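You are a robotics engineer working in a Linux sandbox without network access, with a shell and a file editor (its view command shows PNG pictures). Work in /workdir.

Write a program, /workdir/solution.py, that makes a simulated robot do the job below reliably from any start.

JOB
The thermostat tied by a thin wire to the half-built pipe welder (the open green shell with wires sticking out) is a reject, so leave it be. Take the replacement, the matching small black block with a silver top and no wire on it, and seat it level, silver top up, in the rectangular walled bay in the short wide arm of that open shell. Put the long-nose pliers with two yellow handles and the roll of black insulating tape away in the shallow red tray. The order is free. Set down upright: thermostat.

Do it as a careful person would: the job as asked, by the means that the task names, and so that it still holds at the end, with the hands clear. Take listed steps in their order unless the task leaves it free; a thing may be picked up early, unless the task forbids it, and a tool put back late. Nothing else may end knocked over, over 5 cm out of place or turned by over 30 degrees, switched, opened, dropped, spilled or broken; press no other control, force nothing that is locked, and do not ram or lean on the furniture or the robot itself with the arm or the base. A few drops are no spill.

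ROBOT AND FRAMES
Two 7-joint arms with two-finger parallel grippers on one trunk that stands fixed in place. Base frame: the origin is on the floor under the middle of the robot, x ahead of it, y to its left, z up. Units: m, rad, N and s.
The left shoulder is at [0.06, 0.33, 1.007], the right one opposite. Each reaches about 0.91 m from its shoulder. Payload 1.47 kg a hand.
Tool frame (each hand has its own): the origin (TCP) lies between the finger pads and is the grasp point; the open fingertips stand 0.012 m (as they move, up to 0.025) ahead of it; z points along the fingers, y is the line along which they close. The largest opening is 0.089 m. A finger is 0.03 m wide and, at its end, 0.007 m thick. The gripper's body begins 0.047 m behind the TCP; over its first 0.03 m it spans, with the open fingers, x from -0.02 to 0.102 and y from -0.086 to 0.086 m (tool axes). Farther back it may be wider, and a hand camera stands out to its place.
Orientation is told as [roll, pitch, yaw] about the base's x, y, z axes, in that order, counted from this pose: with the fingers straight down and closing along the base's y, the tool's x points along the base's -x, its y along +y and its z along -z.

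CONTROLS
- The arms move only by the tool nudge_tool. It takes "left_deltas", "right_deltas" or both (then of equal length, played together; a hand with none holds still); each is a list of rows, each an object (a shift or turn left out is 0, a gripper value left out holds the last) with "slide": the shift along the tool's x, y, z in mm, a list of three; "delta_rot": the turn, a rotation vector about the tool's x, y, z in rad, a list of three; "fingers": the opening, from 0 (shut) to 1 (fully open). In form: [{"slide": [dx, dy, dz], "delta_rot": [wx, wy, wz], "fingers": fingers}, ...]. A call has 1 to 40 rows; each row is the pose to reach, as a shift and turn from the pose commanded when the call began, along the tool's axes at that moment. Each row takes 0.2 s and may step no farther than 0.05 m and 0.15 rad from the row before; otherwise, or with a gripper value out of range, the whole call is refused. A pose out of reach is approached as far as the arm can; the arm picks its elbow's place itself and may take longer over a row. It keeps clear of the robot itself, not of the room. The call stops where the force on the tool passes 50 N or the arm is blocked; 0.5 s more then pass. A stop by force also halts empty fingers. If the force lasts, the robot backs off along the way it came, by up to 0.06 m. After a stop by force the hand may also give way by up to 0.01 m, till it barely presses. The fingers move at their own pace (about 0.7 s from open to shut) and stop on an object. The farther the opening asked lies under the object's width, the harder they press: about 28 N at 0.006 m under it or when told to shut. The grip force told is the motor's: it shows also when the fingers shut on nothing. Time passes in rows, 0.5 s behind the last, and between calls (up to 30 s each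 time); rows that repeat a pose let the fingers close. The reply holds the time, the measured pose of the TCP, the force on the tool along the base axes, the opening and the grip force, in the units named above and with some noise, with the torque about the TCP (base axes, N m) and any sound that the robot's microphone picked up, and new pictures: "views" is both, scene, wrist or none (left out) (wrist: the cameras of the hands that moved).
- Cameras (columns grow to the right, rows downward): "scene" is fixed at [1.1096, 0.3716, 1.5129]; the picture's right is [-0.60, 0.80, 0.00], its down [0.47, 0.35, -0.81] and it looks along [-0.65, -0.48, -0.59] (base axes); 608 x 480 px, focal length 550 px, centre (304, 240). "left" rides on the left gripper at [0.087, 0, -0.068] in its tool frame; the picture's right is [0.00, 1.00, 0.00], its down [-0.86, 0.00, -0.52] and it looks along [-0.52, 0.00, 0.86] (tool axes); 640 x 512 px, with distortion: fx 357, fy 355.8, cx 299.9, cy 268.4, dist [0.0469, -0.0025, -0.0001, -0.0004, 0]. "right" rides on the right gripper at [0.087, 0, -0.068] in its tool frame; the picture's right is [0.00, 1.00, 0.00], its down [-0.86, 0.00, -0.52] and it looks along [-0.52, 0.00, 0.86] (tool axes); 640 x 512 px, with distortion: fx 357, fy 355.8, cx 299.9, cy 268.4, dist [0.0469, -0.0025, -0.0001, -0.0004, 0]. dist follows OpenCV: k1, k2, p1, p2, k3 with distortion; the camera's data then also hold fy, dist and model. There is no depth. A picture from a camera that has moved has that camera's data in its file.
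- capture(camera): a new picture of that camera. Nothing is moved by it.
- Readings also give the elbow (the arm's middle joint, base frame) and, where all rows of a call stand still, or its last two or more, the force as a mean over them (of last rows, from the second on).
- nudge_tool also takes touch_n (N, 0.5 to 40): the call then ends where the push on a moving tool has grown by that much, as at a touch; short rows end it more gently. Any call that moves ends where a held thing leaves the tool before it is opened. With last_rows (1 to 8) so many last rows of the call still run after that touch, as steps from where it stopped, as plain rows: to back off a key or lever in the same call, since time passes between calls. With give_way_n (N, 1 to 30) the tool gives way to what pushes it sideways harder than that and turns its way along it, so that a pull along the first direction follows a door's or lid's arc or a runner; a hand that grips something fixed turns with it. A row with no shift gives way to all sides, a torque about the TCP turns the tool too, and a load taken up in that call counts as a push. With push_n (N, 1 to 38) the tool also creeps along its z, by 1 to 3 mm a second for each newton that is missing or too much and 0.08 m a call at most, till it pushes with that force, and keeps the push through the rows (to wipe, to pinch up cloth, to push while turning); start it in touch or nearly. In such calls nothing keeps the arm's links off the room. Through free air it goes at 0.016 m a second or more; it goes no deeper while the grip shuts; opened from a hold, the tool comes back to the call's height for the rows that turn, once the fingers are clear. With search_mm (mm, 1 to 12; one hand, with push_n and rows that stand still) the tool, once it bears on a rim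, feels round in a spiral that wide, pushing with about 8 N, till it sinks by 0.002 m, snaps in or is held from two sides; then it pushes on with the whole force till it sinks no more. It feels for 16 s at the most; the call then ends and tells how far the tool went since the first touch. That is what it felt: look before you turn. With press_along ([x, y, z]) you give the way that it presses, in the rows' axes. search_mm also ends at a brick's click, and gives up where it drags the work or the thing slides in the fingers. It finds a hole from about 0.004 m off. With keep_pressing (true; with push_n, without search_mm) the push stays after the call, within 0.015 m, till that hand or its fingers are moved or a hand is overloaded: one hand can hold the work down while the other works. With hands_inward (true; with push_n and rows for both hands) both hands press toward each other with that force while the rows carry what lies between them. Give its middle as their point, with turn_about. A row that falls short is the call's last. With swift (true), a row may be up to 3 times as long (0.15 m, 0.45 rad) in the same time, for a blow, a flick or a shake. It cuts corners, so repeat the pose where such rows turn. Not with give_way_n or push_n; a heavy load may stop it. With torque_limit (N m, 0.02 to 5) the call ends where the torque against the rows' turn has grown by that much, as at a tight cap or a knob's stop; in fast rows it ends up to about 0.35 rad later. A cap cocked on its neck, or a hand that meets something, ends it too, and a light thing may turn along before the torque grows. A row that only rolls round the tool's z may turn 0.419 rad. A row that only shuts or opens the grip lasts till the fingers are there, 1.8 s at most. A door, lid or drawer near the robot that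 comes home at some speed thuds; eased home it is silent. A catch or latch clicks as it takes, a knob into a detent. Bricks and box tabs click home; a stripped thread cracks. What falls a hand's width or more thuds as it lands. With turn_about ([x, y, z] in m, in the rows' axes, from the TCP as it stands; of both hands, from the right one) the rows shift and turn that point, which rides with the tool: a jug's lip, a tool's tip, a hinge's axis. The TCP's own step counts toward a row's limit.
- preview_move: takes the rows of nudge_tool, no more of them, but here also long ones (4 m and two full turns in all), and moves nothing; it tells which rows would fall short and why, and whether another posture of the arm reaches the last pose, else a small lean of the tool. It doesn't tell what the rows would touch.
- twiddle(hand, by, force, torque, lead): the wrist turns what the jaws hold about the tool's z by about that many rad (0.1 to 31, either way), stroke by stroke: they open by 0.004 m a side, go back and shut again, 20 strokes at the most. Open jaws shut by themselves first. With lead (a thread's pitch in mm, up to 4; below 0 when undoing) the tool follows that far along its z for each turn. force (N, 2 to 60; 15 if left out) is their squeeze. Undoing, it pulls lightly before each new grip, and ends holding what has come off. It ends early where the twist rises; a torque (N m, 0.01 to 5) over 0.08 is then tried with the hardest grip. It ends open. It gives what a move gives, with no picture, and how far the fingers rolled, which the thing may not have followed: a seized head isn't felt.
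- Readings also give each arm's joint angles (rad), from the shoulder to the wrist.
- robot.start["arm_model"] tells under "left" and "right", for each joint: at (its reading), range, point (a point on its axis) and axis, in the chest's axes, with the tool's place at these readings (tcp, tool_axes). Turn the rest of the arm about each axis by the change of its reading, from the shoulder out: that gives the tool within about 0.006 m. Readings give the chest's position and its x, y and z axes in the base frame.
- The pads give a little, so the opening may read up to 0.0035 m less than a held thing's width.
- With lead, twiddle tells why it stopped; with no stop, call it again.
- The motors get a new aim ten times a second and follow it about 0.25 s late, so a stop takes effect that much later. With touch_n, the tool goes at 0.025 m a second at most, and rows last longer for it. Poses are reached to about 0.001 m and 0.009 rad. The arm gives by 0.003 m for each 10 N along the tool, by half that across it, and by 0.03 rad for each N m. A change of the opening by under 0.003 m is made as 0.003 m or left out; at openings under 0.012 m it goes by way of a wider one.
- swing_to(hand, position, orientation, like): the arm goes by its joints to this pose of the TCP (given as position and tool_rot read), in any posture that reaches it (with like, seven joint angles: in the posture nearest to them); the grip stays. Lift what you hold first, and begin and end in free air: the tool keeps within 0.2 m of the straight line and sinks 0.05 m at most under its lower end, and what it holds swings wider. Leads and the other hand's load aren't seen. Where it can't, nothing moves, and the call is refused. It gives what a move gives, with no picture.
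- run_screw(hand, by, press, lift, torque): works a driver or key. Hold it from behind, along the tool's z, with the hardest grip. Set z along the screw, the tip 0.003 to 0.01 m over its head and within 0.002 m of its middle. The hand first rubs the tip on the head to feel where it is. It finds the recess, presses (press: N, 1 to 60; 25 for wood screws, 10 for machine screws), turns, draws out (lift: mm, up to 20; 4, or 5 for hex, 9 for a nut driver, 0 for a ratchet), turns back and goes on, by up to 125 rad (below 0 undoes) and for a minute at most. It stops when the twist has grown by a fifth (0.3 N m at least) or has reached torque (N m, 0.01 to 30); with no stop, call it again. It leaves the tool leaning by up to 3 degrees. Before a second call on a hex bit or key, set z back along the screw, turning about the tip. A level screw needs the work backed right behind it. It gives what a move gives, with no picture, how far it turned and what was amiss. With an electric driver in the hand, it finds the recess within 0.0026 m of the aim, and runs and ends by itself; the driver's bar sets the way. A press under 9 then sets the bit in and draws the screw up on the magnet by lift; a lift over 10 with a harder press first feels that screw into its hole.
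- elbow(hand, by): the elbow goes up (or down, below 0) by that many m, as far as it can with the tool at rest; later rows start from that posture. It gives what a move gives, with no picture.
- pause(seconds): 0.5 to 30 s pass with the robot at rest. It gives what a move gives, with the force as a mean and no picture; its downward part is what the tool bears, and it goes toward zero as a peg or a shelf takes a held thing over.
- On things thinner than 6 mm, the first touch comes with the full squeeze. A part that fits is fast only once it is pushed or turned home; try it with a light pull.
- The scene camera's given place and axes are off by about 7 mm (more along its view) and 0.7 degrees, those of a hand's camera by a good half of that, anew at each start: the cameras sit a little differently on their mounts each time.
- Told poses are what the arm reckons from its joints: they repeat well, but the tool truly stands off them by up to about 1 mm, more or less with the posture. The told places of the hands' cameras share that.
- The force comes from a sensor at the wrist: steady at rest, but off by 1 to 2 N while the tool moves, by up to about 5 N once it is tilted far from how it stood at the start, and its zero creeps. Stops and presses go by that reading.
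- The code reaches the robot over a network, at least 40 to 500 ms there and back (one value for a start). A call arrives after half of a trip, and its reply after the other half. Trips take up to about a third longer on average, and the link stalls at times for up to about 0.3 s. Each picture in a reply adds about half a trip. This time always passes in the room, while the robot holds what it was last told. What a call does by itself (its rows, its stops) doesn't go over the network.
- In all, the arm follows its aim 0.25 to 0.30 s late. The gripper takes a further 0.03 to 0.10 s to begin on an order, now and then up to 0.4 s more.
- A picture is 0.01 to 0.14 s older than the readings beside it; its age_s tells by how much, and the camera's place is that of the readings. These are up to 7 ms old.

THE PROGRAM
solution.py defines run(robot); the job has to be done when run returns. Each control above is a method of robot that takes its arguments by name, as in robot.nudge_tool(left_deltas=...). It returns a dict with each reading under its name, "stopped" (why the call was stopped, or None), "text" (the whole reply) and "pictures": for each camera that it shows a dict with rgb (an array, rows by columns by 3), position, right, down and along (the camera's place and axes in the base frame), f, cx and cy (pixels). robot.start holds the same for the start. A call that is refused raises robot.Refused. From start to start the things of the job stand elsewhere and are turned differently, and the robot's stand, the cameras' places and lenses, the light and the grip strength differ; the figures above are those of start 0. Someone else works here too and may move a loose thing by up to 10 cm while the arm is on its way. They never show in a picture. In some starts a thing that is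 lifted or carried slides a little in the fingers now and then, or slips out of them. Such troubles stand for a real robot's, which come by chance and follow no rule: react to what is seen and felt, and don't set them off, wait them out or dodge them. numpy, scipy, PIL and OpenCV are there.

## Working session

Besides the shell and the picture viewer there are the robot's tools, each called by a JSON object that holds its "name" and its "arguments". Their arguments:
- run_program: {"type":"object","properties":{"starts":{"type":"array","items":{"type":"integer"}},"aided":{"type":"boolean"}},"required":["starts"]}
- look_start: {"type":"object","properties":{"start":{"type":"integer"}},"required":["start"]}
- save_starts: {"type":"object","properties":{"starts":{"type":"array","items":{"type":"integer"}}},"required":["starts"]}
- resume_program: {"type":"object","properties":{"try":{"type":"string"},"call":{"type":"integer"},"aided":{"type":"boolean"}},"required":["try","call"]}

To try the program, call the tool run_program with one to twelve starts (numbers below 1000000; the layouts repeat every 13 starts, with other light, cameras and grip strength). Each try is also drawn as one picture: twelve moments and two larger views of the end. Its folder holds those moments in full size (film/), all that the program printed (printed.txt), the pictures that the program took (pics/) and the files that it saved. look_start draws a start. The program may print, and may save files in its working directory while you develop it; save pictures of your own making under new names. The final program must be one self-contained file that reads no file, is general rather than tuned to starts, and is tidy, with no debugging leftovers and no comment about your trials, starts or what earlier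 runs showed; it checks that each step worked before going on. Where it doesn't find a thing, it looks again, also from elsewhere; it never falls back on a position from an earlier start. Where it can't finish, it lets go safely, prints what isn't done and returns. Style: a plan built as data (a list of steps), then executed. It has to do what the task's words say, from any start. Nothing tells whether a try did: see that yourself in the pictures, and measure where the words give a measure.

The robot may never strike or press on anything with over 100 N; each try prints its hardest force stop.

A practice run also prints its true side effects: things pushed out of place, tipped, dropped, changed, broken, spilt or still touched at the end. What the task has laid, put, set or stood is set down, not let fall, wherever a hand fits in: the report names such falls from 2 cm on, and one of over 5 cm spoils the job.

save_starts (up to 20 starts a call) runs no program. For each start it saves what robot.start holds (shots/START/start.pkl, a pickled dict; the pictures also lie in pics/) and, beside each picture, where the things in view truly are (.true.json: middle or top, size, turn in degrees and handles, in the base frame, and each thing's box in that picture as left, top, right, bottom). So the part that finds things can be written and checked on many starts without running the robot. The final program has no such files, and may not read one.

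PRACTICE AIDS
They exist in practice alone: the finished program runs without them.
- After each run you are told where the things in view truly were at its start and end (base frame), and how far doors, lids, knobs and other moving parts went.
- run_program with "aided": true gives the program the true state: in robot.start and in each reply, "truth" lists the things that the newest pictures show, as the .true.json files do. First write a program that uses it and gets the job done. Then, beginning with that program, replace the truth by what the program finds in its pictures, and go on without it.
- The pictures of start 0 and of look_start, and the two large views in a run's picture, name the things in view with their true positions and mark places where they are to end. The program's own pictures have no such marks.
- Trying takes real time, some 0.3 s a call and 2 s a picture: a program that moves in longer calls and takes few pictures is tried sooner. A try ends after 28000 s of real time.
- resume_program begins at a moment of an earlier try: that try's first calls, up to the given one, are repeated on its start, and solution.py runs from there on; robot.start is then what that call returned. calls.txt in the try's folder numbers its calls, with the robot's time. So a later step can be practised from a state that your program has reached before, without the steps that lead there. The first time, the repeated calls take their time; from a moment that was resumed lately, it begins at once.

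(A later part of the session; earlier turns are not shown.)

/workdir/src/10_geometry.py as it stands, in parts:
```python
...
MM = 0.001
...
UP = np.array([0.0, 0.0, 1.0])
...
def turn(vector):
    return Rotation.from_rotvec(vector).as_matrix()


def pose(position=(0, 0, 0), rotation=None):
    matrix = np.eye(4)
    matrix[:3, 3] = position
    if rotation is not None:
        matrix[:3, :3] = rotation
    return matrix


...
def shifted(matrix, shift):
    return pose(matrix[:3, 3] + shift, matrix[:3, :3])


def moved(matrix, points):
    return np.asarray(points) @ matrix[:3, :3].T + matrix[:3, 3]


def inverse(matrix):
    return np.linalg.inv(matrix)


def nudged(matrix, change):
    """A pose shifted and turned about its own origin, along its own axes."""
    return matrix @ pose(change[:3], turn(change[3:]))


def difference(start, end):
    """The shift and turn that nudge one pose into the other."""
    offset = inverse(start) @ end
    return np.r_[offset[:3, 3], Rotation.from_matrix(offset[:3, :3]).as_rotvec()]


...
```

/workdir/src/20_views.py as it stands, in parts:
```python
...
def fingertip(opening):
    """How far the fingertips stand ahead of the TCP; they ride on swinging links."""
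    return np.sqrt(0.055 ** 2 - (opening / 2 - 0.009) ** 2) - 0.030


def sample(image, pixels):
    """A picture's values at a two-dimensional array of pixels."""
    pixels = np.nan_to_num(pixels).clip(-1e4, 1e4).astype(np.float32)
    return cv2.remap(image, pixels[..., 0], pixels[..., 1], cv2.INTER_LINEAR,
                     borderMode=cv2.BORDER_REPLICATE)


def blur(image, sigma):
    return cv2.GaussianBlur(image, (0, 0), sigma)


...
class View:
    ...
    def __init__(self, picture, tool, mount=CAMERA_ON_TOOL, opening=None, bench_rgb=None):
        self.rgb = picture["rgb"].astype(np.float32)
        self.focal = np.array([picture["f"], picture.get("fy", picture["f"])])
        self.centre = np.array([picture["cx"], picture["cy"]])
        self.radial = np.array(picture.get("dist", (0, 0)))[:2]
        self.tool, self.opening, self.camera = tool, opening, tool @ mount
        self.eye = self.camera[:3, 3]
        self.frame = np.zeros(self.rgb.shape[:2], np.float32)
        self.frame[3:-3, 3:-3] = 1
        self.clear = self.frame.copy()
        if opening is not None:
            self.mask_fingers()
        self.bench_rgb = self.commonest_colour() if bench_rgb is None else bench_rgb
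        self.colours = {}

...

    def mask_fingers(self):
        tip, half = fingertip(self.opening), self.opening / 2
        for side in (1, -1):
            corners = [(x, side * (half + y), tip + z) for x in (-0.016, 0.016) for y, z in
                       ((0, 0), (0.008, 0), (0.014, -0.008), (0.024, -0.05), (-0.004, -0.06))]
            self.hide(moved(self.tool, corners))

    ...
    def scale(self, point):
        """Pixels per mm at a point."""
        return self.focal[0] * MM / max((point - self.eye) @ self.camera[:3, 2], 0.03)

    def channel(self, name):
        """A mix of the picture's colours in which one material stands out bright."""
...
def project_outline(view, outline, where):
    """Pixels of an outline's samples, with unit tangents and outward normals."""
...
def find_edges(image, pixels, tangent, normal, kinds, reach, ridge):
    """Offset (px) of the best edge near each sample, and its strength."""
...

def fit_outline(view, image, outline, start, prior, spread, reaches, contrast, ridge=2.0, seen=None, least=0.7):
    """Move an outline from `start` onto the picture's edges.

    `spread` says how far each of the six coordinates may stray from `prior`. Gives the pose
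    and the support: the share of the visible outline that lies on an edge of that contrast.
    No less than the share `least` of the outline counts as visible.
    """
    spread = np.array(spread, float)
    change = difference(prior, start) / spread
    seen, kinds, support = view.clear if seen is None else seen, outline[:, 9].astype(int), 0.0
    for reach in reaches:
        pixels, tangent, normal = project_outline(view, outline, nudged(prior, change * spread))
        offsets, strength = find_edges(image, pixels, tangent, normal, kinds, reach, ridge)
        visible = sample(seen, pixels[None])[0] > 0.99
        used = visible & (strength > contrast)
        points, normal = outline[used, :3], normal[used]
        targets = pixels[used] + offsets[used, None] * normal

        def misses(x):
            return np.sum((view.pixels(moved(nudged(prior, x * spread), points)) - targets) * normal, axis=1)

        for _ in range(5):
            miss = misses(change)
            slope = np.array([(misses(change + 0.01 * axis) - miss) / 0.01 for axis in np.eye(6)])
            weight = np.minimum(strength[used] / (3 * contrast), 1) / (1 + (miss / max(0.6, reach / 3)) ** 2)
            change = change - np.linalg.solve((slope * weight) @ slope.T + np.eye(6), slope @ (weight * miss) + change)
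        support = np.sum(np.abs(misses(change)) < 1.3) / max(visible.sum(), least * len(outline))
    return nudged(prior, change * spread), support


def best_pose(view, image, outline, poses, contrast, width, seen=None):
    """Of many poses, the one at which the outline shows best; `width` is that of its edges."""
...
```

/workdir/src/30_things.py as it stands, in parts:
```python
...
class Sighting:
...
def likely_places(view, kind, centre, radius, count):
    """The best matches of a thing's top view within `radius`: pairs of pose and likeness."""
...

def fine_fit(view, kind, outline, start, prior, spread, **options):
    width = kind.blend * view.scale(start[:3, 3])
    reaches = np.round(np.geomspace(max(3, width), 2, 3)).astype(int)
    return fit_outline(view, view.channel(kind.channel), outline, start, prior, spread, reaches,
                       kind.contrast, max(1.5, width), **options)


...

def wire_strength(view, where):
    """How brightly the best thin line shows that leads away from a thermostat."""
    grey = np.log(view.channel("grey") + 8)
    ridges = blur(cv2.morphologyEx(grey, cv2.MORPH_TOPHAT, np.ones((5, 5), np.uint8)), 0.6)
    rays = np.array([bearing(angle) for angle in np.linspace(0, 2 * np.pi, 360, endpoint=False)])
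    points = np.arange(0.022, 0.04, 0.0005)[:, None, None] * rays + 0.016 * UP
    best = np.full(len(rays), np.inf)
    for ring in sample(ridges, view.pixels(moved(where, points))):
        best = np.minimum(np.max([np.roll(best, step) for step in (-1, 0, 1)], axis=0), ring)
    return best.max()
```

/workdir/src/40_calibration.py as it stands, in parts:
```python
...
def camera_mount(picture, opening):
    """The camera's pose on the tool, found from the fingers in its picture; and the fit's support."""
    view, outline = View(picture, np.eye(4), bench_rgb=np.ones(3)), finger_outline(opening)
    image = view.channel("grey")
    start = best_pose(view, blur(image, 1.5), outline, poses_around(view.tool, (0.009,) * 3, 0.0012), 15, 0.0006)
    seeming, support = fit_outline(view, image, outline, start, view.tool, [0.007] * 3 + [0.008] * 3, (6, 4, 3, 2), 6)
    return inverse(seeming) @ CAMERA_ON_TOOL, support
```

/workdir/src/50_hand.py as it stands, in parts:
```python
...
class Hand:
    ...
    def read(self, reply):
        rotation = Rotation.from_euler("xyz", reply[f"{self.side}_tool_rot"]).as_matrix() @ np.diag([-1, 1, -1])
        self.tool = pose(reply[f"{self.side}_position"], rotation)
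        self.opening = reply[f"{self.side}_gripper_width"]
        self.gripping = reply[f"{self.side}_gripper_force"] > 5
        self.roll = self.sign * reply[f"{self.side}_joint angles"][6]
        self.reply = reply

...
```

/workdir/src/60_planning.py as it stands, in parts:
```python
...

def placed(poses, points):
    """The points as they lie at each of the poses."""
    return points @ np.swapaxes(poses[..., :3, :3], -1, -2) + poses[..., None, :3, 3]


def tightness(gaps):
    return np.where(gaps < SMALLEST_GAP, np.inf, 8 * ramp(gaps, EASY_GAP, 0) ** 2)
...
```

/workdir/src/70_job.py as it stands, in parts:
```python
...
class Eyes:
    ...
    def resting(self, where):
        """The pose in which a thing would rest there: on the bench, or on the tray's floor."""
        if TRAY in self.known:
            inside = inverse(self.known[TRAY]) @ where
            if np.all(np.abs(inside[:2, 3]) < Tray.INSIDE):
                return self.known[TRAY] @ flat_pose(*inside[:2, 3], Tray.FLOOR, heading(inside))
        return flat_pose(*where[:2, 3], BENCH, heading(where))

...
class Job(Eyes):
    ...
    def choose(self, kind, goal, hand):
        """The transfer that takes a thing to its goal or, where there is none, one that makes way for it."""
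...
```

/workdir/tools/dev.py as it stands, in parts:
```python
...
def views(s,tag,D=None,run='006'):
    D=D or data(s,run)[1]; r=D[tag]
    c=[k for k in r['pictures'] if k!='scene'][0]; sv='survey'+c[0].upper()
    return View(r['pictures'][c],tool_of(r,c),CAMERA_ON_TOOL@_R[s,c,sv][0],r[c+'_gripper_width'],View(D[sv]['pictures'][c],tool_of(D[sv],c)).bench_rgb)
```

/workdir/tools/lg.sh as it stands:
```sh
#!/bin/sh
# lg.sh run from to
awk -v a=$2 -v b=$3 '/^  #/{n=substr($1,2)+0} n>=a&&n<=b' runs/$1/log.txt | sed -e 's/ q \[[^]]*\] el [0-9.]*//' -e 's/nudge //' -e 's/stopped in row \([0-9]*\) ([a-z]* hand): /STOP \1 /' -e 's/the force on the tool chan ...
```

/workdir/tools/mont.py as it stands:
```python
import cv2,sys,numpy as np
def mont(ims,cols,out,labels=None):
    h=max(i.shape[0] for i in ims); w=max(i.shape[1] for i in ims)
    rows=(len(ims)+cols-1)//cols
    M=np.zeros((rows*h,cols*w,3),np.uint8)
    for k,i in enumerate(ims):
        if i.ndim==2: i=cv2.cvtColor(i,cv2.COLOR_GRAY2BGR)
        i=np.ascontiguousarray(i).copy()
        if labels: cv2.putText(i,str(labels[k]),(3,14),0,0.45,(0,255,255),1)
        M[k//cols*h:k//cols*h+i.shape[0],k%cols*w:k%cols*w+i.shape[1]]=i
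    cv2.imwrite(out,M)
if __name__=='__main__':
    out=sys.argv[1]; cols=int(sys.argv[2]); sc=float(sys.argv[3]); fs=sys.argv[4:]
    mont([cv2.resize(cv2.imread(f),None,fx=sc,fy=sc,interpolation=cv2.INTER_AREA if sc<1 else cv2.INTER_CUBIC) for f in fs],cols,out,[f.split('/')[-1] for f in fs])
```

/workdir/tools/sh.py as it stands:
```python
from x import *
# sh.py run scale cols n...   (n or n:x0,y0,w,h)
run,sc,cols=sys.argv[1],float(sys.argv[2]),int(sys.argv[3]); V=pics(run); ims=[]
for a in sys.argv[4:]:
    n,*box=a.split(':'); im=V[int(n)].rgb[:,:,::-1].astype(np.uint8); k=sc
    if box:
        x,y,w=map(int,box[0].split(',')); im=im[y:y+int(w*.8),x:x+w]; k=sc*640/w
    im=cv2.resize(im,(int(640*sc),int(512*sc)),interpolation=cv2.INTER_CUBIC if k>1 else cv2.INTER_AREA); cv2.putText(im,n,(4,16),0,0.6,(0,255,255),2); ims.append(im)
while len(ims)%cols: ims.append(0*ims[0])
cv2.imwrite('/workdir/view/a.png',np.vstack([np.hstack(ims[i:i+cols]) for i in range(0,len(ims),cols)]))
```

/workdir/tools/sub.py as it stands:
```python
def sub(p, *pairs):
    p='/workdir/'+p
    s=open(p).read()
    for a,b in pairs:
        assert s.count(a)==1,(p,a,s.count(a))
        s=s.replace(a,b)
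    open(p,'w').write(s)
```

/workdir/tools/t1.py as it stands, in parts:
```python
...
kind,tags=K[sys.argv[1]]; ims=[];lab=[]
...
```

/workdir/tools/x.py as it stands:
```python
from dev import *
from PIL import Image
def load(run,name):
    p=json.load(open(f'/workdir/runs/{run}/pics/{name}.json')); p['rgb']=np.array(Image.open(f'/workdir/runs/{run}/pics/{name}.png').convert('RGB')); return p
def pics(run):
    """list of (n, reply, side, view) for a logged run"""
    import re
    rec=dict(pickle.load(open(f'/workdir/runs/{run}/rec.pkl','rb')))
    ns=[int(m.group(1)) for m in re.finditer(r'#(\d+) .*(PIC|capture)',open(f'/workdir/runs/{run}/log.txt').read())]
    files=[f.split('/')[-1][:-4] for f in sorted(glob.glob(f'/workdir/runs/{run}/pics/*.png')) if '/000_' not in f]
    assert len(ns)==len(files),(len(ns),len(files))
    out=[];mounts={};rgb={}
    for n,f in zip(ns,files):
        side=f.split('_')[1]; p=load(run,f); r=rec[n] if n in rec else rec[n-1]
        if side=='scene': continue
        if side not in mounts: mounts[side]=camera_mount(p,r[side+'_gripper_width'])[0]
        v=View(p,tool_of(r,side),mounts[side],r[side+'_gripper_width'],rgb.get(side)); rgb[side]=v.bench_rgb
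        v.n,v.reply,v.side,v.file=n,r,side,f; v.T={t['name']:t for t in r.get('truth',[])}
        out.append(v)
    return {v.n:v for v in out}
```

```bash
cd /workdir && sh tools/lg.sh 010_start14 0 32 210
```

```text
  #1 5.7 l n=25 [0.4003, 0.4508, 1.0807] w 0.0888 0.1 F [0.0, -0.2, 0.2]   
  #2 11.4 r n=25 [0.563, -0.2925, 1.2004] w 0.0359 0.0 F [-0.4, -0.1, -0.5]  PIC 
    mount 0.88 [-1.3  3.2 -7.4  0.5 -0.8  1. ]
    spot shell r=0.36 2.8s
    spot tray r=0.36 0.3s 1.00*0.98 [ 799.5 -187.3  796.2    6.8   -0.4]
    spot pliers r=0.36 0.7s 0.99*0.96 [664.8 -84.9 800.    0.    1.6] 0.85*0.96 [664.8 -84.9 800.    0.    1.6]
    spot tape r=0.36 0.3s 0.90*1.00 [ 718.1 -316.2  800.1    1.1    0. ]
    spot thermostat r=0.36 1.8s 1.00*0.99 [581.5 -12.7 800.    0.1  55.3]
  #3 21.3 r n=7 [0.4009, -0.4493, 1.0803] w 0.0359 0.2 F [-0.2, -0.4, -0.1]   
  #4 24.1 l n=10 [0.5552, 0.1453, 1.1399] w 0.0359 0.1 F [0.0, -0.2, -0.2]  PIC 
    mount 0.83 [-2.   0.3  2.1 -0.7 -0.2  0.5]
    spot shell r=0.36 3.2s 0.92*0.99 [585.1 228.4 800.    0.   16.9]
    spot thermostat r=0.36 1.1s 1.00*1.00 [587.2 -15.6 799.9   0.   55.8] 0.94*0.86 [ 692.9  269.2  800.     0.  -179.3]
  #5 31.5 l n=7 [0.5246, 0.2393, 0.9253] w 0.0359 0.1 F [0.0, -0.1, 0.2]  PIC 
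    spot shell r=0.13 2.1s 0.92*0.97 [583.5 230.  800.3   0.   16.6]
LOCATED shell [583.5 230.  800.3   0.   16.6] TRUE [0.582, 0.229, 0.802] yaw -73.0 tilt None None
  #6 35.8 l n=7 [0.5359, 0.0174, 0.9058] w 0.0359 0.0 F [-0.2, -0.3, 0.0]  PIC 
    spot thermostat r=0.13 0.3s 1.00*0.97 [585.6 -13.7 800.5   0.   55.1]
    spot pliers r=0.012 0.1s
LOCATED thermostat [585.6 -13.7 800.5   0.   55.1] TRUE [0.586, -0.013, 0.815] yaw 55.0 tilt 0 [0.8, 0.83]
PLAN thermostat left Bay cost 4.1 pads [ 0.   0.  15.5] open 37 lean 0 start [585.6 -13.7 800.5   0.   55.1] place [583.5 230.  802.3   0.  -73.4] gaps pick 21.0 place 2.2 body 2.0 2.1s
  #7 42.2 l n=15 [0.5851, -0.0139, 0.8922] w 0.0359 0.1 F [0.0, 0.0, 0.1]  PIC 
    refit thermostat support 0.93 moved [-0.5  0.1  0.  -0.6 -2.4  9.1] TRUE [0.586, -0.013, 0.815] yaw 55.0 tilt 0 [0.8, 0.83]
  #8 43.4 l n=2 [0.5854, -0.014, 0.8662] w 0.0359 0.2 F [-0.1, -0.1, 0.1]   
  #9 45.3 l n=6 [0.5851, -0.0142, 0.8361] w 0.0359 0.0 F [-0.1, 0.0, 0.1] touch  
  #10 46.4 l n=1 [0.5852, -0.0142, 0.8362] w 0.0227 27.8 F [0.0, 0.0, 0.5]   
  #11 48.4 l n=6 [0.5854, -0.0142, 0.8744] w 0.0227 27.6 F [0.1, 0.1, -0.5]  PIC 
    held thermostat support 0.94 moved [-1.1  0.1 -0.1  1.  -0.5  1.8] at [584.6 -13.4 838.6   0.   55.8] TRUE [0.585, -0.013, 0.853] yaw 56.0 tilt 0 [0.838, 0.869]
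  #12 54.4 l n=24 [0.5665, 0.2243, 0.8741] w 0.0227 27.9 F [0.0, 0.0, -0.3]  PIC 
    held thermostat support 0.89 moved [-0.9 -0.1 -0.7 -1.4 -4.  -2.2] at [566.2 227.7 837.5   0.5 -73.4] TRUE [0.566, 0.224, 0.853] yaw -73.0 tilt 0 [0.838, 0.869]
    refit shell support 0.91 moved [-0.3  0.9  0.3 -2.  -0.1 -1.4] TRUE [0.582, 0.229, 0.802] yaw -73.0 tilt None None
  #13 58.2 l n=12 [0.5832, 0.2288, 0.8508] w 0.0227 28.5 F [-0.5, -0.3, 0.0] touch  
  #14 61.2 l n=12 [0.5838, 0.2292, 0.8394] w 0.0227 28.1 F [-0.7, -0.1, 1.1] touch  STOP 11 touch
SET DOWN thermostat 0.5 above; off [-0.2  0.5  0.5  3.7  4.2  1.7]
  #15 62.3 l n=1 [0.5838, 0.2293, 0.8395] w 0.0267 0.0 F [-0.2, 0.1, 0.6]   
  #16 63.8 l n=4 [0.5838, 0.2295, 0.8843] w 0.0267 0.0 F [0.0, 0.0, -0.3]   
  #17 66.6 l n=10 [0.524, 0.2417, 0.9259] w 0.0359 0.0 F [-0.1, 0.0, 0.0]  PIC 
    spot shell r=0.13 4.4s 0.92*0.97 [583.6 229.9 800.4   0.   16.6]
    spot thermostat r=0.012 0.3s 0.98*0.98 [583.7 230.7 800.8   0.  106.6]
LOCATED shell [583.6 229.9 800.4   0.   16.6] TRUE [0.582, 0.229, 0.802] yaw -73.0 tilt None None
    spot thermostat r=0.13 0.9s 0.99*1.00 [583.7 231.1 804.2   1.  106.6] 0.84*0.65 [583.3 291.5 801.2   3.3  14. ] 0.79*0.57 [612.1 297.4 794.2   5.1 -74.4]
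    wire 0.12
    wire 0.16
LOCATED thermostat [583.7 231.1 804.2   1.  106.6] TRUE [0.583, 0.229, 0.817] yaw -73.0 tilt 0 [0.802, 0.833]
  #18 75.4 l n=8 [0.4011, 0.4504, 1.0801] w 0.0359 0.0 F [-0.1, 0.0, -0.2]   
  #19 79.2 r n=12 [0.7411, -0.1982, 0.997] w 0.0359 0.1 F [-0.1, -0.4, -0.1]  PIC 
    spot tray r=0.13 0.3s 0.99*1.00 [ 797.1 -188.5  803.     2.    -1.2]
    spot pliers r=0.012 0.2s
    spot tape r=0.012 0.1s 0.87*1.00 [ 716.9 -319.1  800.3    4.4    0.1]
LOCATED tray [ 797.1 -188.5  803.     2.    -1.2] TRUE [0.8, -0.188, 0.818] yaw -1.0 tilt 2 [0.8, 0.836]
  #20 81.7 r n=5 [0.6564, -0.3206, 0.9458] w 0.0359 0.0 F [0.1, -0.2, -0.1]  PIC 
    spot tape r=0.13 0.2s 0.96*1.00 [ 718.7 -315.6  800.3    0.1   -0. ]
    spot tray r=0.012 0.3s
LOCATED tape [ 718.7 -315.6  800.3    0.1   -0. ] TRUE [0.721, -0.316, 0.813] yaw 125.0 tilt 6 [0.799, 0.827]
PLAN tape right Tray cost 15.3 pads [ 0.   0.  13.8] open 78 lean 19 start [ 718.7 -315.6  800.3    0.1   30. ] place [ 775.8 -151.9  804.1    2.   -31.2] gaps pick 11.6 place 3.0 body 9.0 6.4s
  #21 90.5 r n=6 [0.7133, -0.319, 0.8873] w 0.078 0.1 F [-0.3, -0.2, -0.2]  PIC 
    refit tape support 1.00 moved [-1.9 -0.5  0.3 -8.9 16.5  0. ] TRUE [0.721, -0.316, 0.813] yaw 125.0 tilt 6 [0.799, 0.827]
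  #22 91.8 r n=2 [0.72, -0.3157, 0.8642] w 0.078 0.1 F [-0.1, -0.3, -0.1]   
  #23 94.7 r n=7 [0.7194, -0.3151, 0.8344] w 0.078 0.1 F [0.1, -0.3, -0.3] touch  
  #24 96.5 r n=1 [0.7194, -0.3151, 0.8345] w 0.0624 28.2 F [-0.1, -0.5, -0.3]   
  #25 98.7 r n=7 [0.7192, -0.3151, 0.8803] w 0.0624 27.4 F [-0.3, -0.3, -0.8]  PIC 
    held tape support 1.00 moved [ 0.3  0.4 -0.2 -1.2  4.6  0. ] at [ 715.5 -316.8  847.     1.2   29.9] TRUE [0.72, -0.315, 0.859] yaw 125.0 tilt 6 [0.845, 0.872]
  #26 102.1 r n=12 [0.7777, -0.1509, 0.8808] w 0.0624 27.7 F [-0.2, -0.3, -0.7]  PIC 
    held tape support 1.00 moved [  0.2  -0.1  -0.7  -1.4 -11.7   0. ] at [ 775.1 -151.3  846.9    2.4  -31.2] TRUE [0.779, -0.153, 0.859] yaw 64.0 tilt 8 [0.844, 0.875]
    refit tray support 0.97 moved [ 0.7  0.3  0.2  6.9 -4.6  0.6] TRUE [0.8, -0.188, 0.818] yaw -1.0 tilt 2 [0.8, 0.836]
  #27 104.9 r n=9 [0.7782, -0.1515, 0.849] w 0.0624 28.1 F [-0.2, -0.4, -0.5] touch  
  #28 107.8 r n=11 [0.7785, -0.1522, 0.8391] w 0.0624 27.8 F [-0.3, -0.5, 0.4] touch  STOP 11 touch
SET DOWN tape -0.1 above; off [ 0.2  0.2 -0.1  6.1  2.6  0.5]
  #29 108.9 r n=1 [0.7785, -0.1521, 0.8391] w 0.0659 0.1 F [-0.4, -0.4, -0.3]   
  #30 110.4 r n=4 [0.7784, -0.1519, 0.8859] w 0.0659 0.0 F [-0.2, -0.2, -0.1]   
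  #31 112.5 r n=7 [0.7391, -0.1984, 0.9955] w 0.0359 0.1 F [0.3, -0.6, -0.2]  PIC 
    spot tray r=0.13 0.3s 1.00*0.99 [ 797.6 -188.6  802.8    2.1   -1. ]
    spot pliers r=0.012 0.2s
    spot tape r=0.012 0.1s 0.95*1.00 [ 776.8 -153.5  804.4    1.2   -0. ]
LOCATED tray [ 797.6 -188.6  802.8    2.1   -1. ] TRUE [0.8, -0.188, 0.818] yaw -1.0 tilt 2 [0.8, 0.836]
    spot tape r=0.13 0.1s 0.96*1.00 [ 777.2 -153.8  805.6    2.1    0. ]
    spot tray r=0.012 0.2s 1.00*0.99 [ 797.6 -188.6  802.8    2.1   -1. ]
    spot pliers r=0.012 0.2s
LOCATED tape [ 777.2 -153.8  805.6    2.1    0. ] TRUE [0.78, -0.154, 0.815] yaw 64.0 tilt 2 [0.804, 0.826]
    spot tray r=0.13 0.3s 1.00*0.99 [ 797.6 -188.6  802.8    2.1   -1. ]
    spot pliers r=0.012 0.2s
    spot tape r=0.012 0.1s 0.95*1.00 [ 776.8 -153.5  804.3    1.4   -0. ]
LOCATED tray [ 797.6 -188.6  802.8    2.1   -1. ] TRUE [0.8, -0.188, 0.818] yaw -1.0 tilt 2 [0.8, 0.836]
  #32 116.2 r n=6 [0.5701, -0.1093, 0.9657] w 0.0359 0.1 F [0.3, -0.4, -0.2]  PIC 
    spot pliers r=0.13 0.3s 0.99*0.92 [665.6 -85.5 800.    0.    2. ]
    spot tray r=0.012 0.3s
    spot tape r=0.012 0.1s
LOCATED pliers [665.6 -85.5 800.    0.    2. ] TRUE [0.642, -0.078, 0.805] yaw -178.0 tilt 0 [0.668, -0.085, 0.8]
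PLAN pliers right Tray cost 6.1 pads [-62.    0.    4.5] open 61 lean 14 start [665.6 -85.5 800.    0.    2. ] place [ 813.8 -174.1  804.2    2.1   52. ] gaps pick 73.6 place 3.6 body 2.8 2.5s
```

```bash
cd /workdir/tools && python sh.py 010_start14 0.75 2 5 12 17:170,150,320 11
```

```text
(no output)
```

View /workdir/view/a.png

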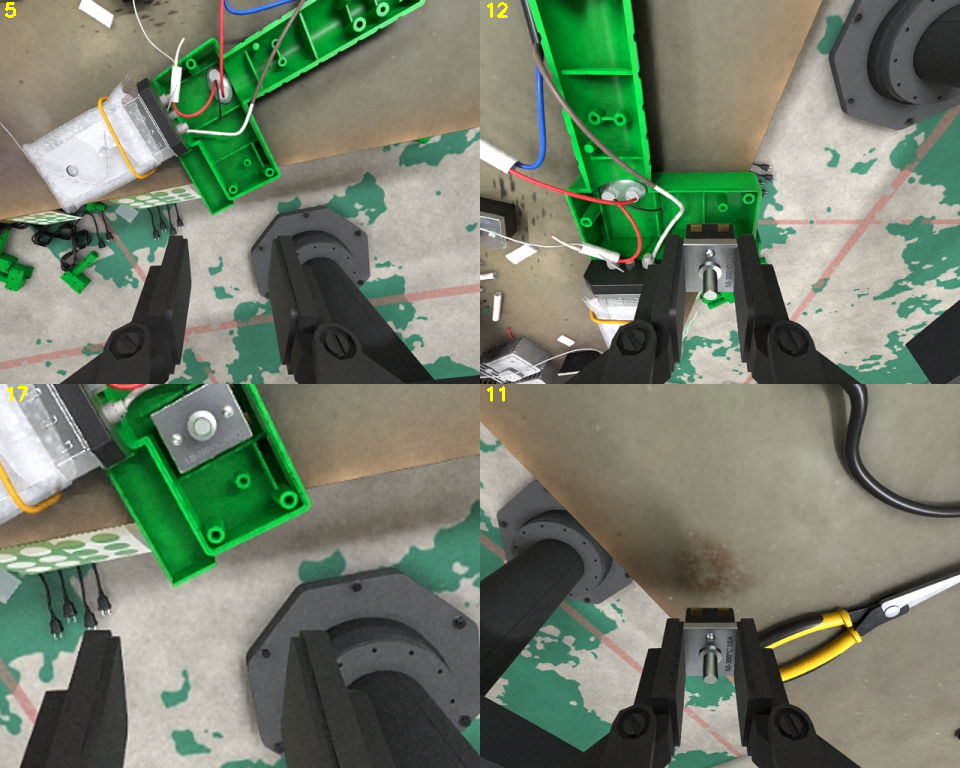

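```bash
cd /workdir && cp -r src src_v1 && cat tools/sub.py tools/dev.py && ls runs/011_start24 && cat runs/011_start24/*.txt | grep -iv '^  #\|^    \|RES\|LOCATED' | head -30
```

```text
def sub(p, *pairs):
    p='/workdir/'+p
    s=open(p).read()
    for a,b in pairs:
        assert s.count(a)==1,(p,a,s.count(a))
        s=s.replace(a,b)
    open(p,'w').write(s)
import sys,glob,pickle,json,numpy as np,cv2
sys.path.insert(0,'/workdir/tools')
from mont import mont
np.set_printoptions(precision=2,suppress=True,linewidth=170)
for f in sorted(glob.glob('/workdir/src/*.py')): exec(compile(open(f).read(),f,'exec'))
def data(s,run='006'):
    T,D=pickle.load(open(f'/workdir/runs/{run}_start{s}/data.pkl','rb')); return T,dict(D)
def shot(s): return pickle.load(open(f'/workdir/shots/{s}/start.pkl','rb'))
def draw(view,outline,where,sc=3,pad=25,gamma=1.0,size=None,color=(255,0,255)):
    px=view.pixels(moved(where,outline[:,:3])); lo=px.min(0)-pad; hi=px.max(0)+pad
    if size: c=(lo+hi)/2; lo=c-np.array(size)/2/sc; hi=c+np.array(size)/2/sc
    M=np.array([[sc,0,-lo[0]*sc],[0,sc,-lo[1]*sc]],float)
    im=cv2.warpAffine((255*(view.rgb[:,:,::-1]/255)**gamma).astype(np.uint8),M,tuple(np.round((hi-lo)*sc).astype(int).tolist()),flags=cv2.INTER_CUBIC)
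    for u in (px-lo)*sc: cv2.circle(im,(int(u[0]*8),int(u[1]*8)),8,color,-1,cv2.LINE_AA,3)
    return im
def vec(M): return np.r_[M[:3,3]*1000,Rotation.from_matrix(M[:3,:3]).as_rotvec()*1000]
def truth(r,name):
    for t in r['truth']:
        if t['name']==name: return t
def orth(view,where,z,lo,hi,res=0.2):
    a=np.arange(lo[0],hi[0],res); b=np.arange(lo[1],hi[1],res); A,B=np.meshgrid(a,b)
    return sample(view.rgb,view.pixels(moved(where,np.stack([A,B,np.full(A.shape,z)],-1)*MM)))[::-1,:,::-1]
def ticks(im,lo,hi,res=0.2,step=10,dots=True):
    im=np.ascontiguousarray(im.clip(0,255).astype(np.uint8)); H=im.shape[0]
    for a in range(int(np.ceil(lo[0]/step))*step,int(hi[0]),step):
        c=int(round((a-lo[0])/res)); cv2.putText(im,str(a),(c-8,12),0,0.35,(0,255,255),1)
        for b in range(int(np.ceil(lo[1]/step))*step,int(hi[1]),step):
            r=H-1-int(round((b-lo[1])/res)); cv2.putText(im,str(b),(0,r+4),0,0.35,(0,255,255),1)
            if dots: cv2.circle(im,(c,r),1,(255,0,255),-1)
    return im
def true_pose(T,kind):
    try:
        if kind is THERMOSTAT: t=T['spare thermostat']; return flat_pose(*t['centre'][:2],.8,np.radians(t['yaw']))@pose((-.0012,0,0))
        if kind is SHELL: t=T['thermostat bay of the half-built welder']; return flat_pose(*t['top'][:2],.8,np.radians(t['yaw']+90))
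        if kind is PLIERS: return flat_pose(*T['long-nose pliers moving arm']['pivot'][:2],.8,np.radians(T['long-nose pliers']['yaw']+180))
        if kind is TAPE: t=T['insulating tape']; return flat_pose(*t['centre'][:2],t['centre'][2]-.0095,0)
        if kind is TRAY: t=T['thermostat tray']; return flat_pose(*t['centre'][:2],t['centre'][2]-.015,np.radians(t['yaw']))
    except KeyError: return None
def err(p,t,kind):
    d=(p[:3,3]-t[:3,3])*1000
    return np.r_[d,np.degrees(wrapped(heading(p)-heading(t),kind.period)) if kind.period else 0]
_R=pickle.load(open('/workdir/view/mounts.pkl','rb'))
def tool_of(r,side): return pose(r[side+'_position'],Rotation.from_euler('xyz',r[side+'_tool_rot']).as_matrix()@np.diag([-1,1,-1]))
def views(s,tag,D=None,run='006'):
    D=D or data(s,run)[1]; r=D[tag]
    c=[k for k in r['pictures'] if k!='scene'][0]; sv='survey'+c[0].upper()
    return View(r['pictures'][c],tool_of(r,c),CAMERA_ON_TOOL@_R[s,c,sv][0],r[c+'_gripper_width'],View(D[sv]['pictures'][c],tool_of(D[sv],c)).bench_rgb)
calls.txt
film
film.png
log.txt
pics
printed.txt
rec.pkl
solution.py
1 5.8 s nudge_tool
2 11.5 s nudge_tool
3 27.5 s nudge_tool
4 30.4 s nudge_tool
5 43.1 s nudge_tool
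6 50.3 s nudge_tool
7 53.8 s nudge_tool
8 55.7 s nudge_tool
9 64.5 s nudge_tool
10 65.9 s nudge_tool
11 67.8 s nudge_tool
12 69.0 s nudge_tool
13 70.9 s nudge_tool
14 73.7 s nudge_tool
15 76.4 s nudge_tool
16 79.3 s nudge_tool
17 81.6 s nudge_tool
18 82.7 s nudge_tool
19 84.3 s nudge_tool
20 87.9 s nudge_tool
21 95.9 s nudge_tool
22 97.2 s nudge_tool
23 99.3 s nudge_tool
24 100.7 s nudge_tool
25 102.6 s nudge_tool
26 105.5 s nudge_tool
27 108.4 s nudge_tool
28 111.8 s nudge_tool
29 114.2 s nudge_tool
30 115.3 s nudge_tool
```

```bash
cd /workdir && cat > /tmp/e.py <<'EOF'
import sys; sys.path.insert(0,'/workdir/tools')
from sub import sub
s=open('/workdir/src/20_views.py').read()
i=s.index('def fit_outline(')
s=s[:i]+'''def fit_outline(shots, start, prior, spread, reaches, contrast, ridge=2.0, least=0.7):
    """Move an outline from `start` onto the edges in `shots`: triples of view, image and outline.

    `spread` says how far each of the six coordinates may stray from `prior`. Gives the pose
    and the support: the share of the visible outline that lies on an edge of that contrast.
    No less than the share `least` of the outline counts as visible.
    """
    def misses(x):
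        where = nudged(prior, x * spread)
        return np.concatenate([np.sum((view.pixels(moved(where, points)) - targets) * normal, axis=1)
                               for view, points, targets, normal in matches])

    spread = np.array(spread, float)
    change = difference(prior, start) / spread
    for reach in reaches:
        matches, trust, count = [], [], 0
        for view, image, outline in shots:
            pixels, tangent, normal = project_outline(view, outline, nudged(prior, change * spread))
            offsets, strength = find_edges(image, pixels, tangent, normal, outline[:, 9].astype(int), reach, ridge)
            visible = sample(view.clear, pixels[None])[0] > 0.99
            used = visible & (strength > contrast)
            matches.append((view, outline[used, :3], (pixels + offsets[:, None] * normal)[used], normal[used]))
            trust = np.r_[trust, np.minimum(strength[used] / (3 * contrast), 1)]
            count += max(visible.sum(), least * len(outline))
        for _ in range(5):
            miss = misses(change)
            slope = np.array([(misses(change + 0.01 * axis) - miss) / 0.01 for axis in np.eye(6)])
            weighted = slope * trust / (1 + (miss / max(0.6, reach / 3)) ** 2)
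            change = change - np.linalg.solve(weighted @ slope.T + np.eye(6), weighted @ miss + change)
    return nudged(prior, change * spread), np.sum(np.abs(misses(change)) < 1.3) / count


def ranked(shots, poses, contrast, width):
    """The poses, first those at which the outline shows best; `width` is that of its edges."""
    scores = 0
    for view, image, outline in shots:
        inward, middle, outward = (view.pixels(placed(poses, outline[:, :3] + across * outline[:, 6:9]))
                                   for across in (-width, 0, width))
        inner, outer = sample(image, inward), sample(image, outward)
        crest = sample(image, middle) - np.maximum(outer, inner)
        response = np.choose(outline[:, 9].astype(int), [outer - inner, inner - outer, np.abs(outer - inner), crest])
        scores = scores + np.sum(np.tanh(response / contrast) * sample(view.clear, middle), axis=1)
    return poses[np.argsort(-scores)]


def poses_around(where, spans, step, turns=((0, 0, 0),)):
    """A pose shifted over a grid along its own axes, with each of the turns."""
    ticks = [np.arange(-round(span / step), round(span / step) + 1) * step for span in spans]
    shifts = np.stack(np.meshgrid(*ticks), axis=-1).reshape(-1, 3)
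    return nudged(where, np.hstack([np.tile(shifts, (len(turns), 1)), np.repeat(turns, len(shifts), axis=0)]))
'''
open('/workdir/src/20_views.py','w').write(s)
sub('src/20_views.py',
('''        self.frame = np.zeros(self.rgb.shape[:2], np.float32)
        self.frame[3:-3, 3:-3] = 1
        self.clear = self.frame.copy()
        if opening is not None:
            self.mask_fingers()
''','''        self.clear = np.zeros(self.rgb.shape[:2], np.float32)
        self.clear[3:-3, 3:-3] = 1
        if opening is not None:
            self.hide_fingers(opening)
'''),
("self.tool, self.opening, self.camera = tool, opening, tool @ mount","self.tool, self.camera = tool, tool @ mount"),
('''    def mask_fingers(self):
        tip, half = fingertip(self.opening), self.opening / 2''','''    def hide_fingers(self, opening):
        tip, half = fingertip(opening), opening / 2'''),
)
sub('src/10_geometry.py',
('''    matrix = np.eye(4)
    matrix[:3, 3] = position
    if rotation is not None:
        matrix[:3, :3] = rotation
    return matrix
''','''    matrix = np.tile(np.eye(4), (*np.shape(position)[:-1], 1, 1))
    matrix[..., :3, 3] = position
    if rotation is not None:
        matrix[..., :3, :3] = rotation
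    return matrix
'''),
('''def inverse(matrix):''','''def placed(poses, points):
    """The points as they lie at each of the poses."""
    return points @ np.swapaxes(poses[..., :3, :3], -1, -2) + poses[..., None, :3, 3]


def inverse(matrix):'''),
("pose(change[:3], turn(change[3:]))","pose(change[..., :3], turn(change[..., 3:]))"),
)
sub('src/60_planning.py',
('''def placed(poses, points):
    """The points as they lie at each of the poses."""
    return points @ np.swapaxes(poses[..., :3, :3], -1, -2) + poses[..., None, :3, 3]


''',''))
sub('src/40_calibration.py',
('''    start = best_pose(view, blur(image, 1.5), outline, poses_around(view.tool, (0.009,) * 3, 0.0012), 15, 0.0006)
    seeming, support = fit_outline(view, image, outline, start, view.tool, [0.007] * 3 + [0.008] * 3, (6, 4, 3, 2), 6)
''','''    start = ranked([(view, blur(image, 1.5), outline)], poses_around(view.tool, (0.009,) * 3, 0.0012), 15, 0.0006)[0]
    seeming, support = fit_outline([(view, image, outline)], start, view.tool, [0.007] * 3 + [0.008] * 3, (6, 4, 3, 2), 6)
'''))
s=open('/workdir/src/30_things.py').read()
i=s.index('def fine_fit('); j=s.index('def wire_strength(')
s=s[:i]+'''def shots_of(views, kind, where, origin=(0, 0, 0)):
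    """For each view: the channel in which a thing shows, and its outline from there, counted from `origin`."""
    return [(view, view.channel(kind.channel), counted_from(kind.outline(moved(inverse(where), view.eye) / MM), origin))
            for view in views]


def counted_from(outline, origin):
    return outline - np.r_[origin, np.zeros(7)]


def rough_fits(shots, kind, poses):
    coarse = [(view, blur(image, 1.0), outline[::2]) for view, image, outline in shots]
    return ranked(coarse, poses, 3 * kind.contrast, kind.blend * MM)


def fine_fit(shots, kind, start, prior, spread, least=0.7):
    width = kind.blend * shots[0][0].scale(start[:3, 3])
    reaches = np.round(np.geomspace(max(3, width), 2, 3)).astype(int)
    return fit_outline(shots, start, prior, spread, reaches, kind.contrast, max(1.5, width), least)


def fit_thing(view, kind, start, slack=None, least=0.7):
    """Fit a thing's outline near a pose in which it would rest; gives its pose and the support."""
    shots = shots_of([view], kind, start)
    (shift, swing), step = slack or kind.slack, min(kind.blend, 2.5) * 0.8 * MM
    count = int(np.ceil(swing * np.linalg.norm(shots[0][2][:, :2], axis=1).max() / step)) if kind.period else 0
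    turns = np.outer(np.arange(-count, count + 1) * swing / max(count, 1), UP)
    start = rough_fits(shots, kind, poses_around(start, (shift * MM, shift * MM, 0), step, turns))[0]
    height, lean = kind.loose
    spread = (0.01, 0.01, height, lean, lean, 0.2 if kind.period else 1e-4)
    return fine_fit(shots_of([view], kind, start), kind, start, start, spread, least)


def fit_aslant(views, kind, level):
    """Fit a thing that may rest on something, at any slant; `level` is its pose as the first view suggests it."""
    middle = kind.outline(UP)[:, :3].mean(axis=0)
    centre, shots = level @ pose(middle), shots_of(views, kind, level, middle)
    ray = views[0].eye - centre[:3, 3]
    best = np.array([shifted(centre, height * ray / ray[2]) for height in np.arange(-0.02, 0.04, 0.002)])
    spread = np.array([0.003, 0.003, 0.003, 0.25, 0.25, 0.2 if kind.period else 1e-4])
    random = np.random.default_rng(0)
    for share in np.geomspace(1, 0.15, 8):
        trials = nudged(random.choice(best, 2000), random.normal(size=(2000, 6)) * spread * share)
        best = rough_fits(shots, kind, np.vstack([best, trials]))[:30]
    shots = shots_of(views, kind, best[0] @ pose(-middle), middle)
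    where, support = fine_fit(shots, kind, best[0], best[0], spread)
    return where @ pose(-middle), support


def fit_held(view, kind, expected, pads):
    """Fit a thing in the fingers, which may have slid down and turned about `pads` (in its own frame)."""
    shots, prior = [(view, view.channel(kind.channel), counted_from(kind.held, pads))], expected @ pose(pads)
    turns = np.outer(np.arange(-0.6, 0.61, 0.05), (0, 1, 0))
    slid = rough_fits(shots, kind, poses_around(prior @ pose(-0.01 * UP), (0, 0, 0.012), MM, turns))[0]
    fits = [fine_fit(shots, kind, start, prior, (0.0003, 0.0007, 0.005, 0.005, pitch, 0.02))
            for start, pitch in ((prior, 0.03), (slid, 0.15))]
    where, support = fits[1] if fits[1][1] > fits[0][1] + 0.1 else fits[0]
    return where @ pose(-pads), support


def sightings(view, kind, centre, radius, count=3, resting=lambda where: where):
    """Everything like that thing within `radius` of `centre`, the best first."""
    found = []
    for start, likeness in likely_places(view, kind, np.asarray(centre), radius, count):
        where, support = fit_thing(view, kind, resting(start))
        found.append(Sighting(where, likeness, support))
    return sorted(found, key=lambda sighting: -sighting.quality)


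'''+s[j:]
open('/workdir/src/30_things.py','w').write(s)
EOF
python /tmp/e.py && cat tools/t1.py && cat tools/e2.py
```

```text
from dev import *
import time
K={'th':(THERMOSTAT,('surveyL','thermostat','thermostat_hover','pliers')),'sh':(SHELL,('surveyL','shell','shell_hover')),'pl':(PLIERS,('surveyR','pliers')),'ta':(TAPE,('surveyR','tape','tray')),'tr':(TRAY,('surveyR','tray'))}
kind,tags=K[sys.argv[1]]; ims=[];lab=[]
for tag in tags:
    E=[]; t0=time.time()
    for s in range(1,13):
        T,D=data(s)
        if tag not in D: continue
        v=views(s,tag,D); v.bench_rgb=views(s,'surveyL' if 'left' in D[tag]['pictures'] else 'surveyR',D).bench_rgb
        T.update({t['name']:t for t in D['start']['truth']}); T.update({t['name']:t for t in D[tag]['truth']}); t=true_pose(T,kind)
        if not v.shows(t[:3,3])[0]: continue
        F=sightings(v,kind,(0.75,0.1 if tag=='surveyL' else -0.25),0.35,8 if kind is THERMOSTAT else 3) if 'survey' in tag else sightings(v,kind,t[:3,3]+(.01,.007,0),0.12)
        good=[f for f in F if apart(f.pose,t)<.015]; bad=[f for f in F if apart(f.pose,t)>=.015]
        print(tag,s,'GOOD' if good else 'MISS',*['%.2f %.2f %s'%(f.likeness,f.support,err(f.pose,t,kind).round(1)) for f in good],'| bad',*['%.2f %.2f (%.2f %.2f)'%(f.likeness,f.support,*f.pose[:2,3]) for f in bad[:3]])
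        if good: E.append(err(good[0].pose,t,kind))
        p=good[0].pose if good else t
        ims.append(draw(v,kind.outline(moved(inverse(p),v.eye)/MM),p,sc={'th':6,'sh':2.2,'pl':2,'ta':3.5,'tr':1.1}[sys.argv[1]]/v.scale(p[:3,3]),size=(260,260),color=(255,0,255) if good else (0,0,255))); lab.append(f'{s} {tag}')
    print('==',tag,np.mean(E,0),np.std(E,0),'%.1fs'%(time.time()-t0))
mont(ims,7,'view/a.png',lab)
import sys,glob,re,numpy as np
for d in sorted(glob.glob(f'/workdir/runs/{sys.argv[1]}*')):
    print('==',d[-11:]); ref=None; fits={}
    for l in open(d+'/log.txt'):
        if l.startswith('RES trouble') or 'left the tool' in l: print(l[:170].strip()); continue
        if not l.startswith('RES'): continue
        a,b=[np.array(x.split(),float) for x in re.findall(r'\[(.*?)\]',l)]
        if ' up ' in l: ref=a
        tilt=int(re.search(r'tilt (\d+)',l).group(1))
        if np.abs(a-ref).max()>1.6 or tilt>2 or np.abs(b[:3]).max()>2.5: print(l.strip()[4:])
        else: fits.setdefault(l.split()[1],[]).append(b)
    for k,v in fits.items(): print('  steady',k,len(v),np.mean(v,0).round(1),np.std(v,0).round(1))
```

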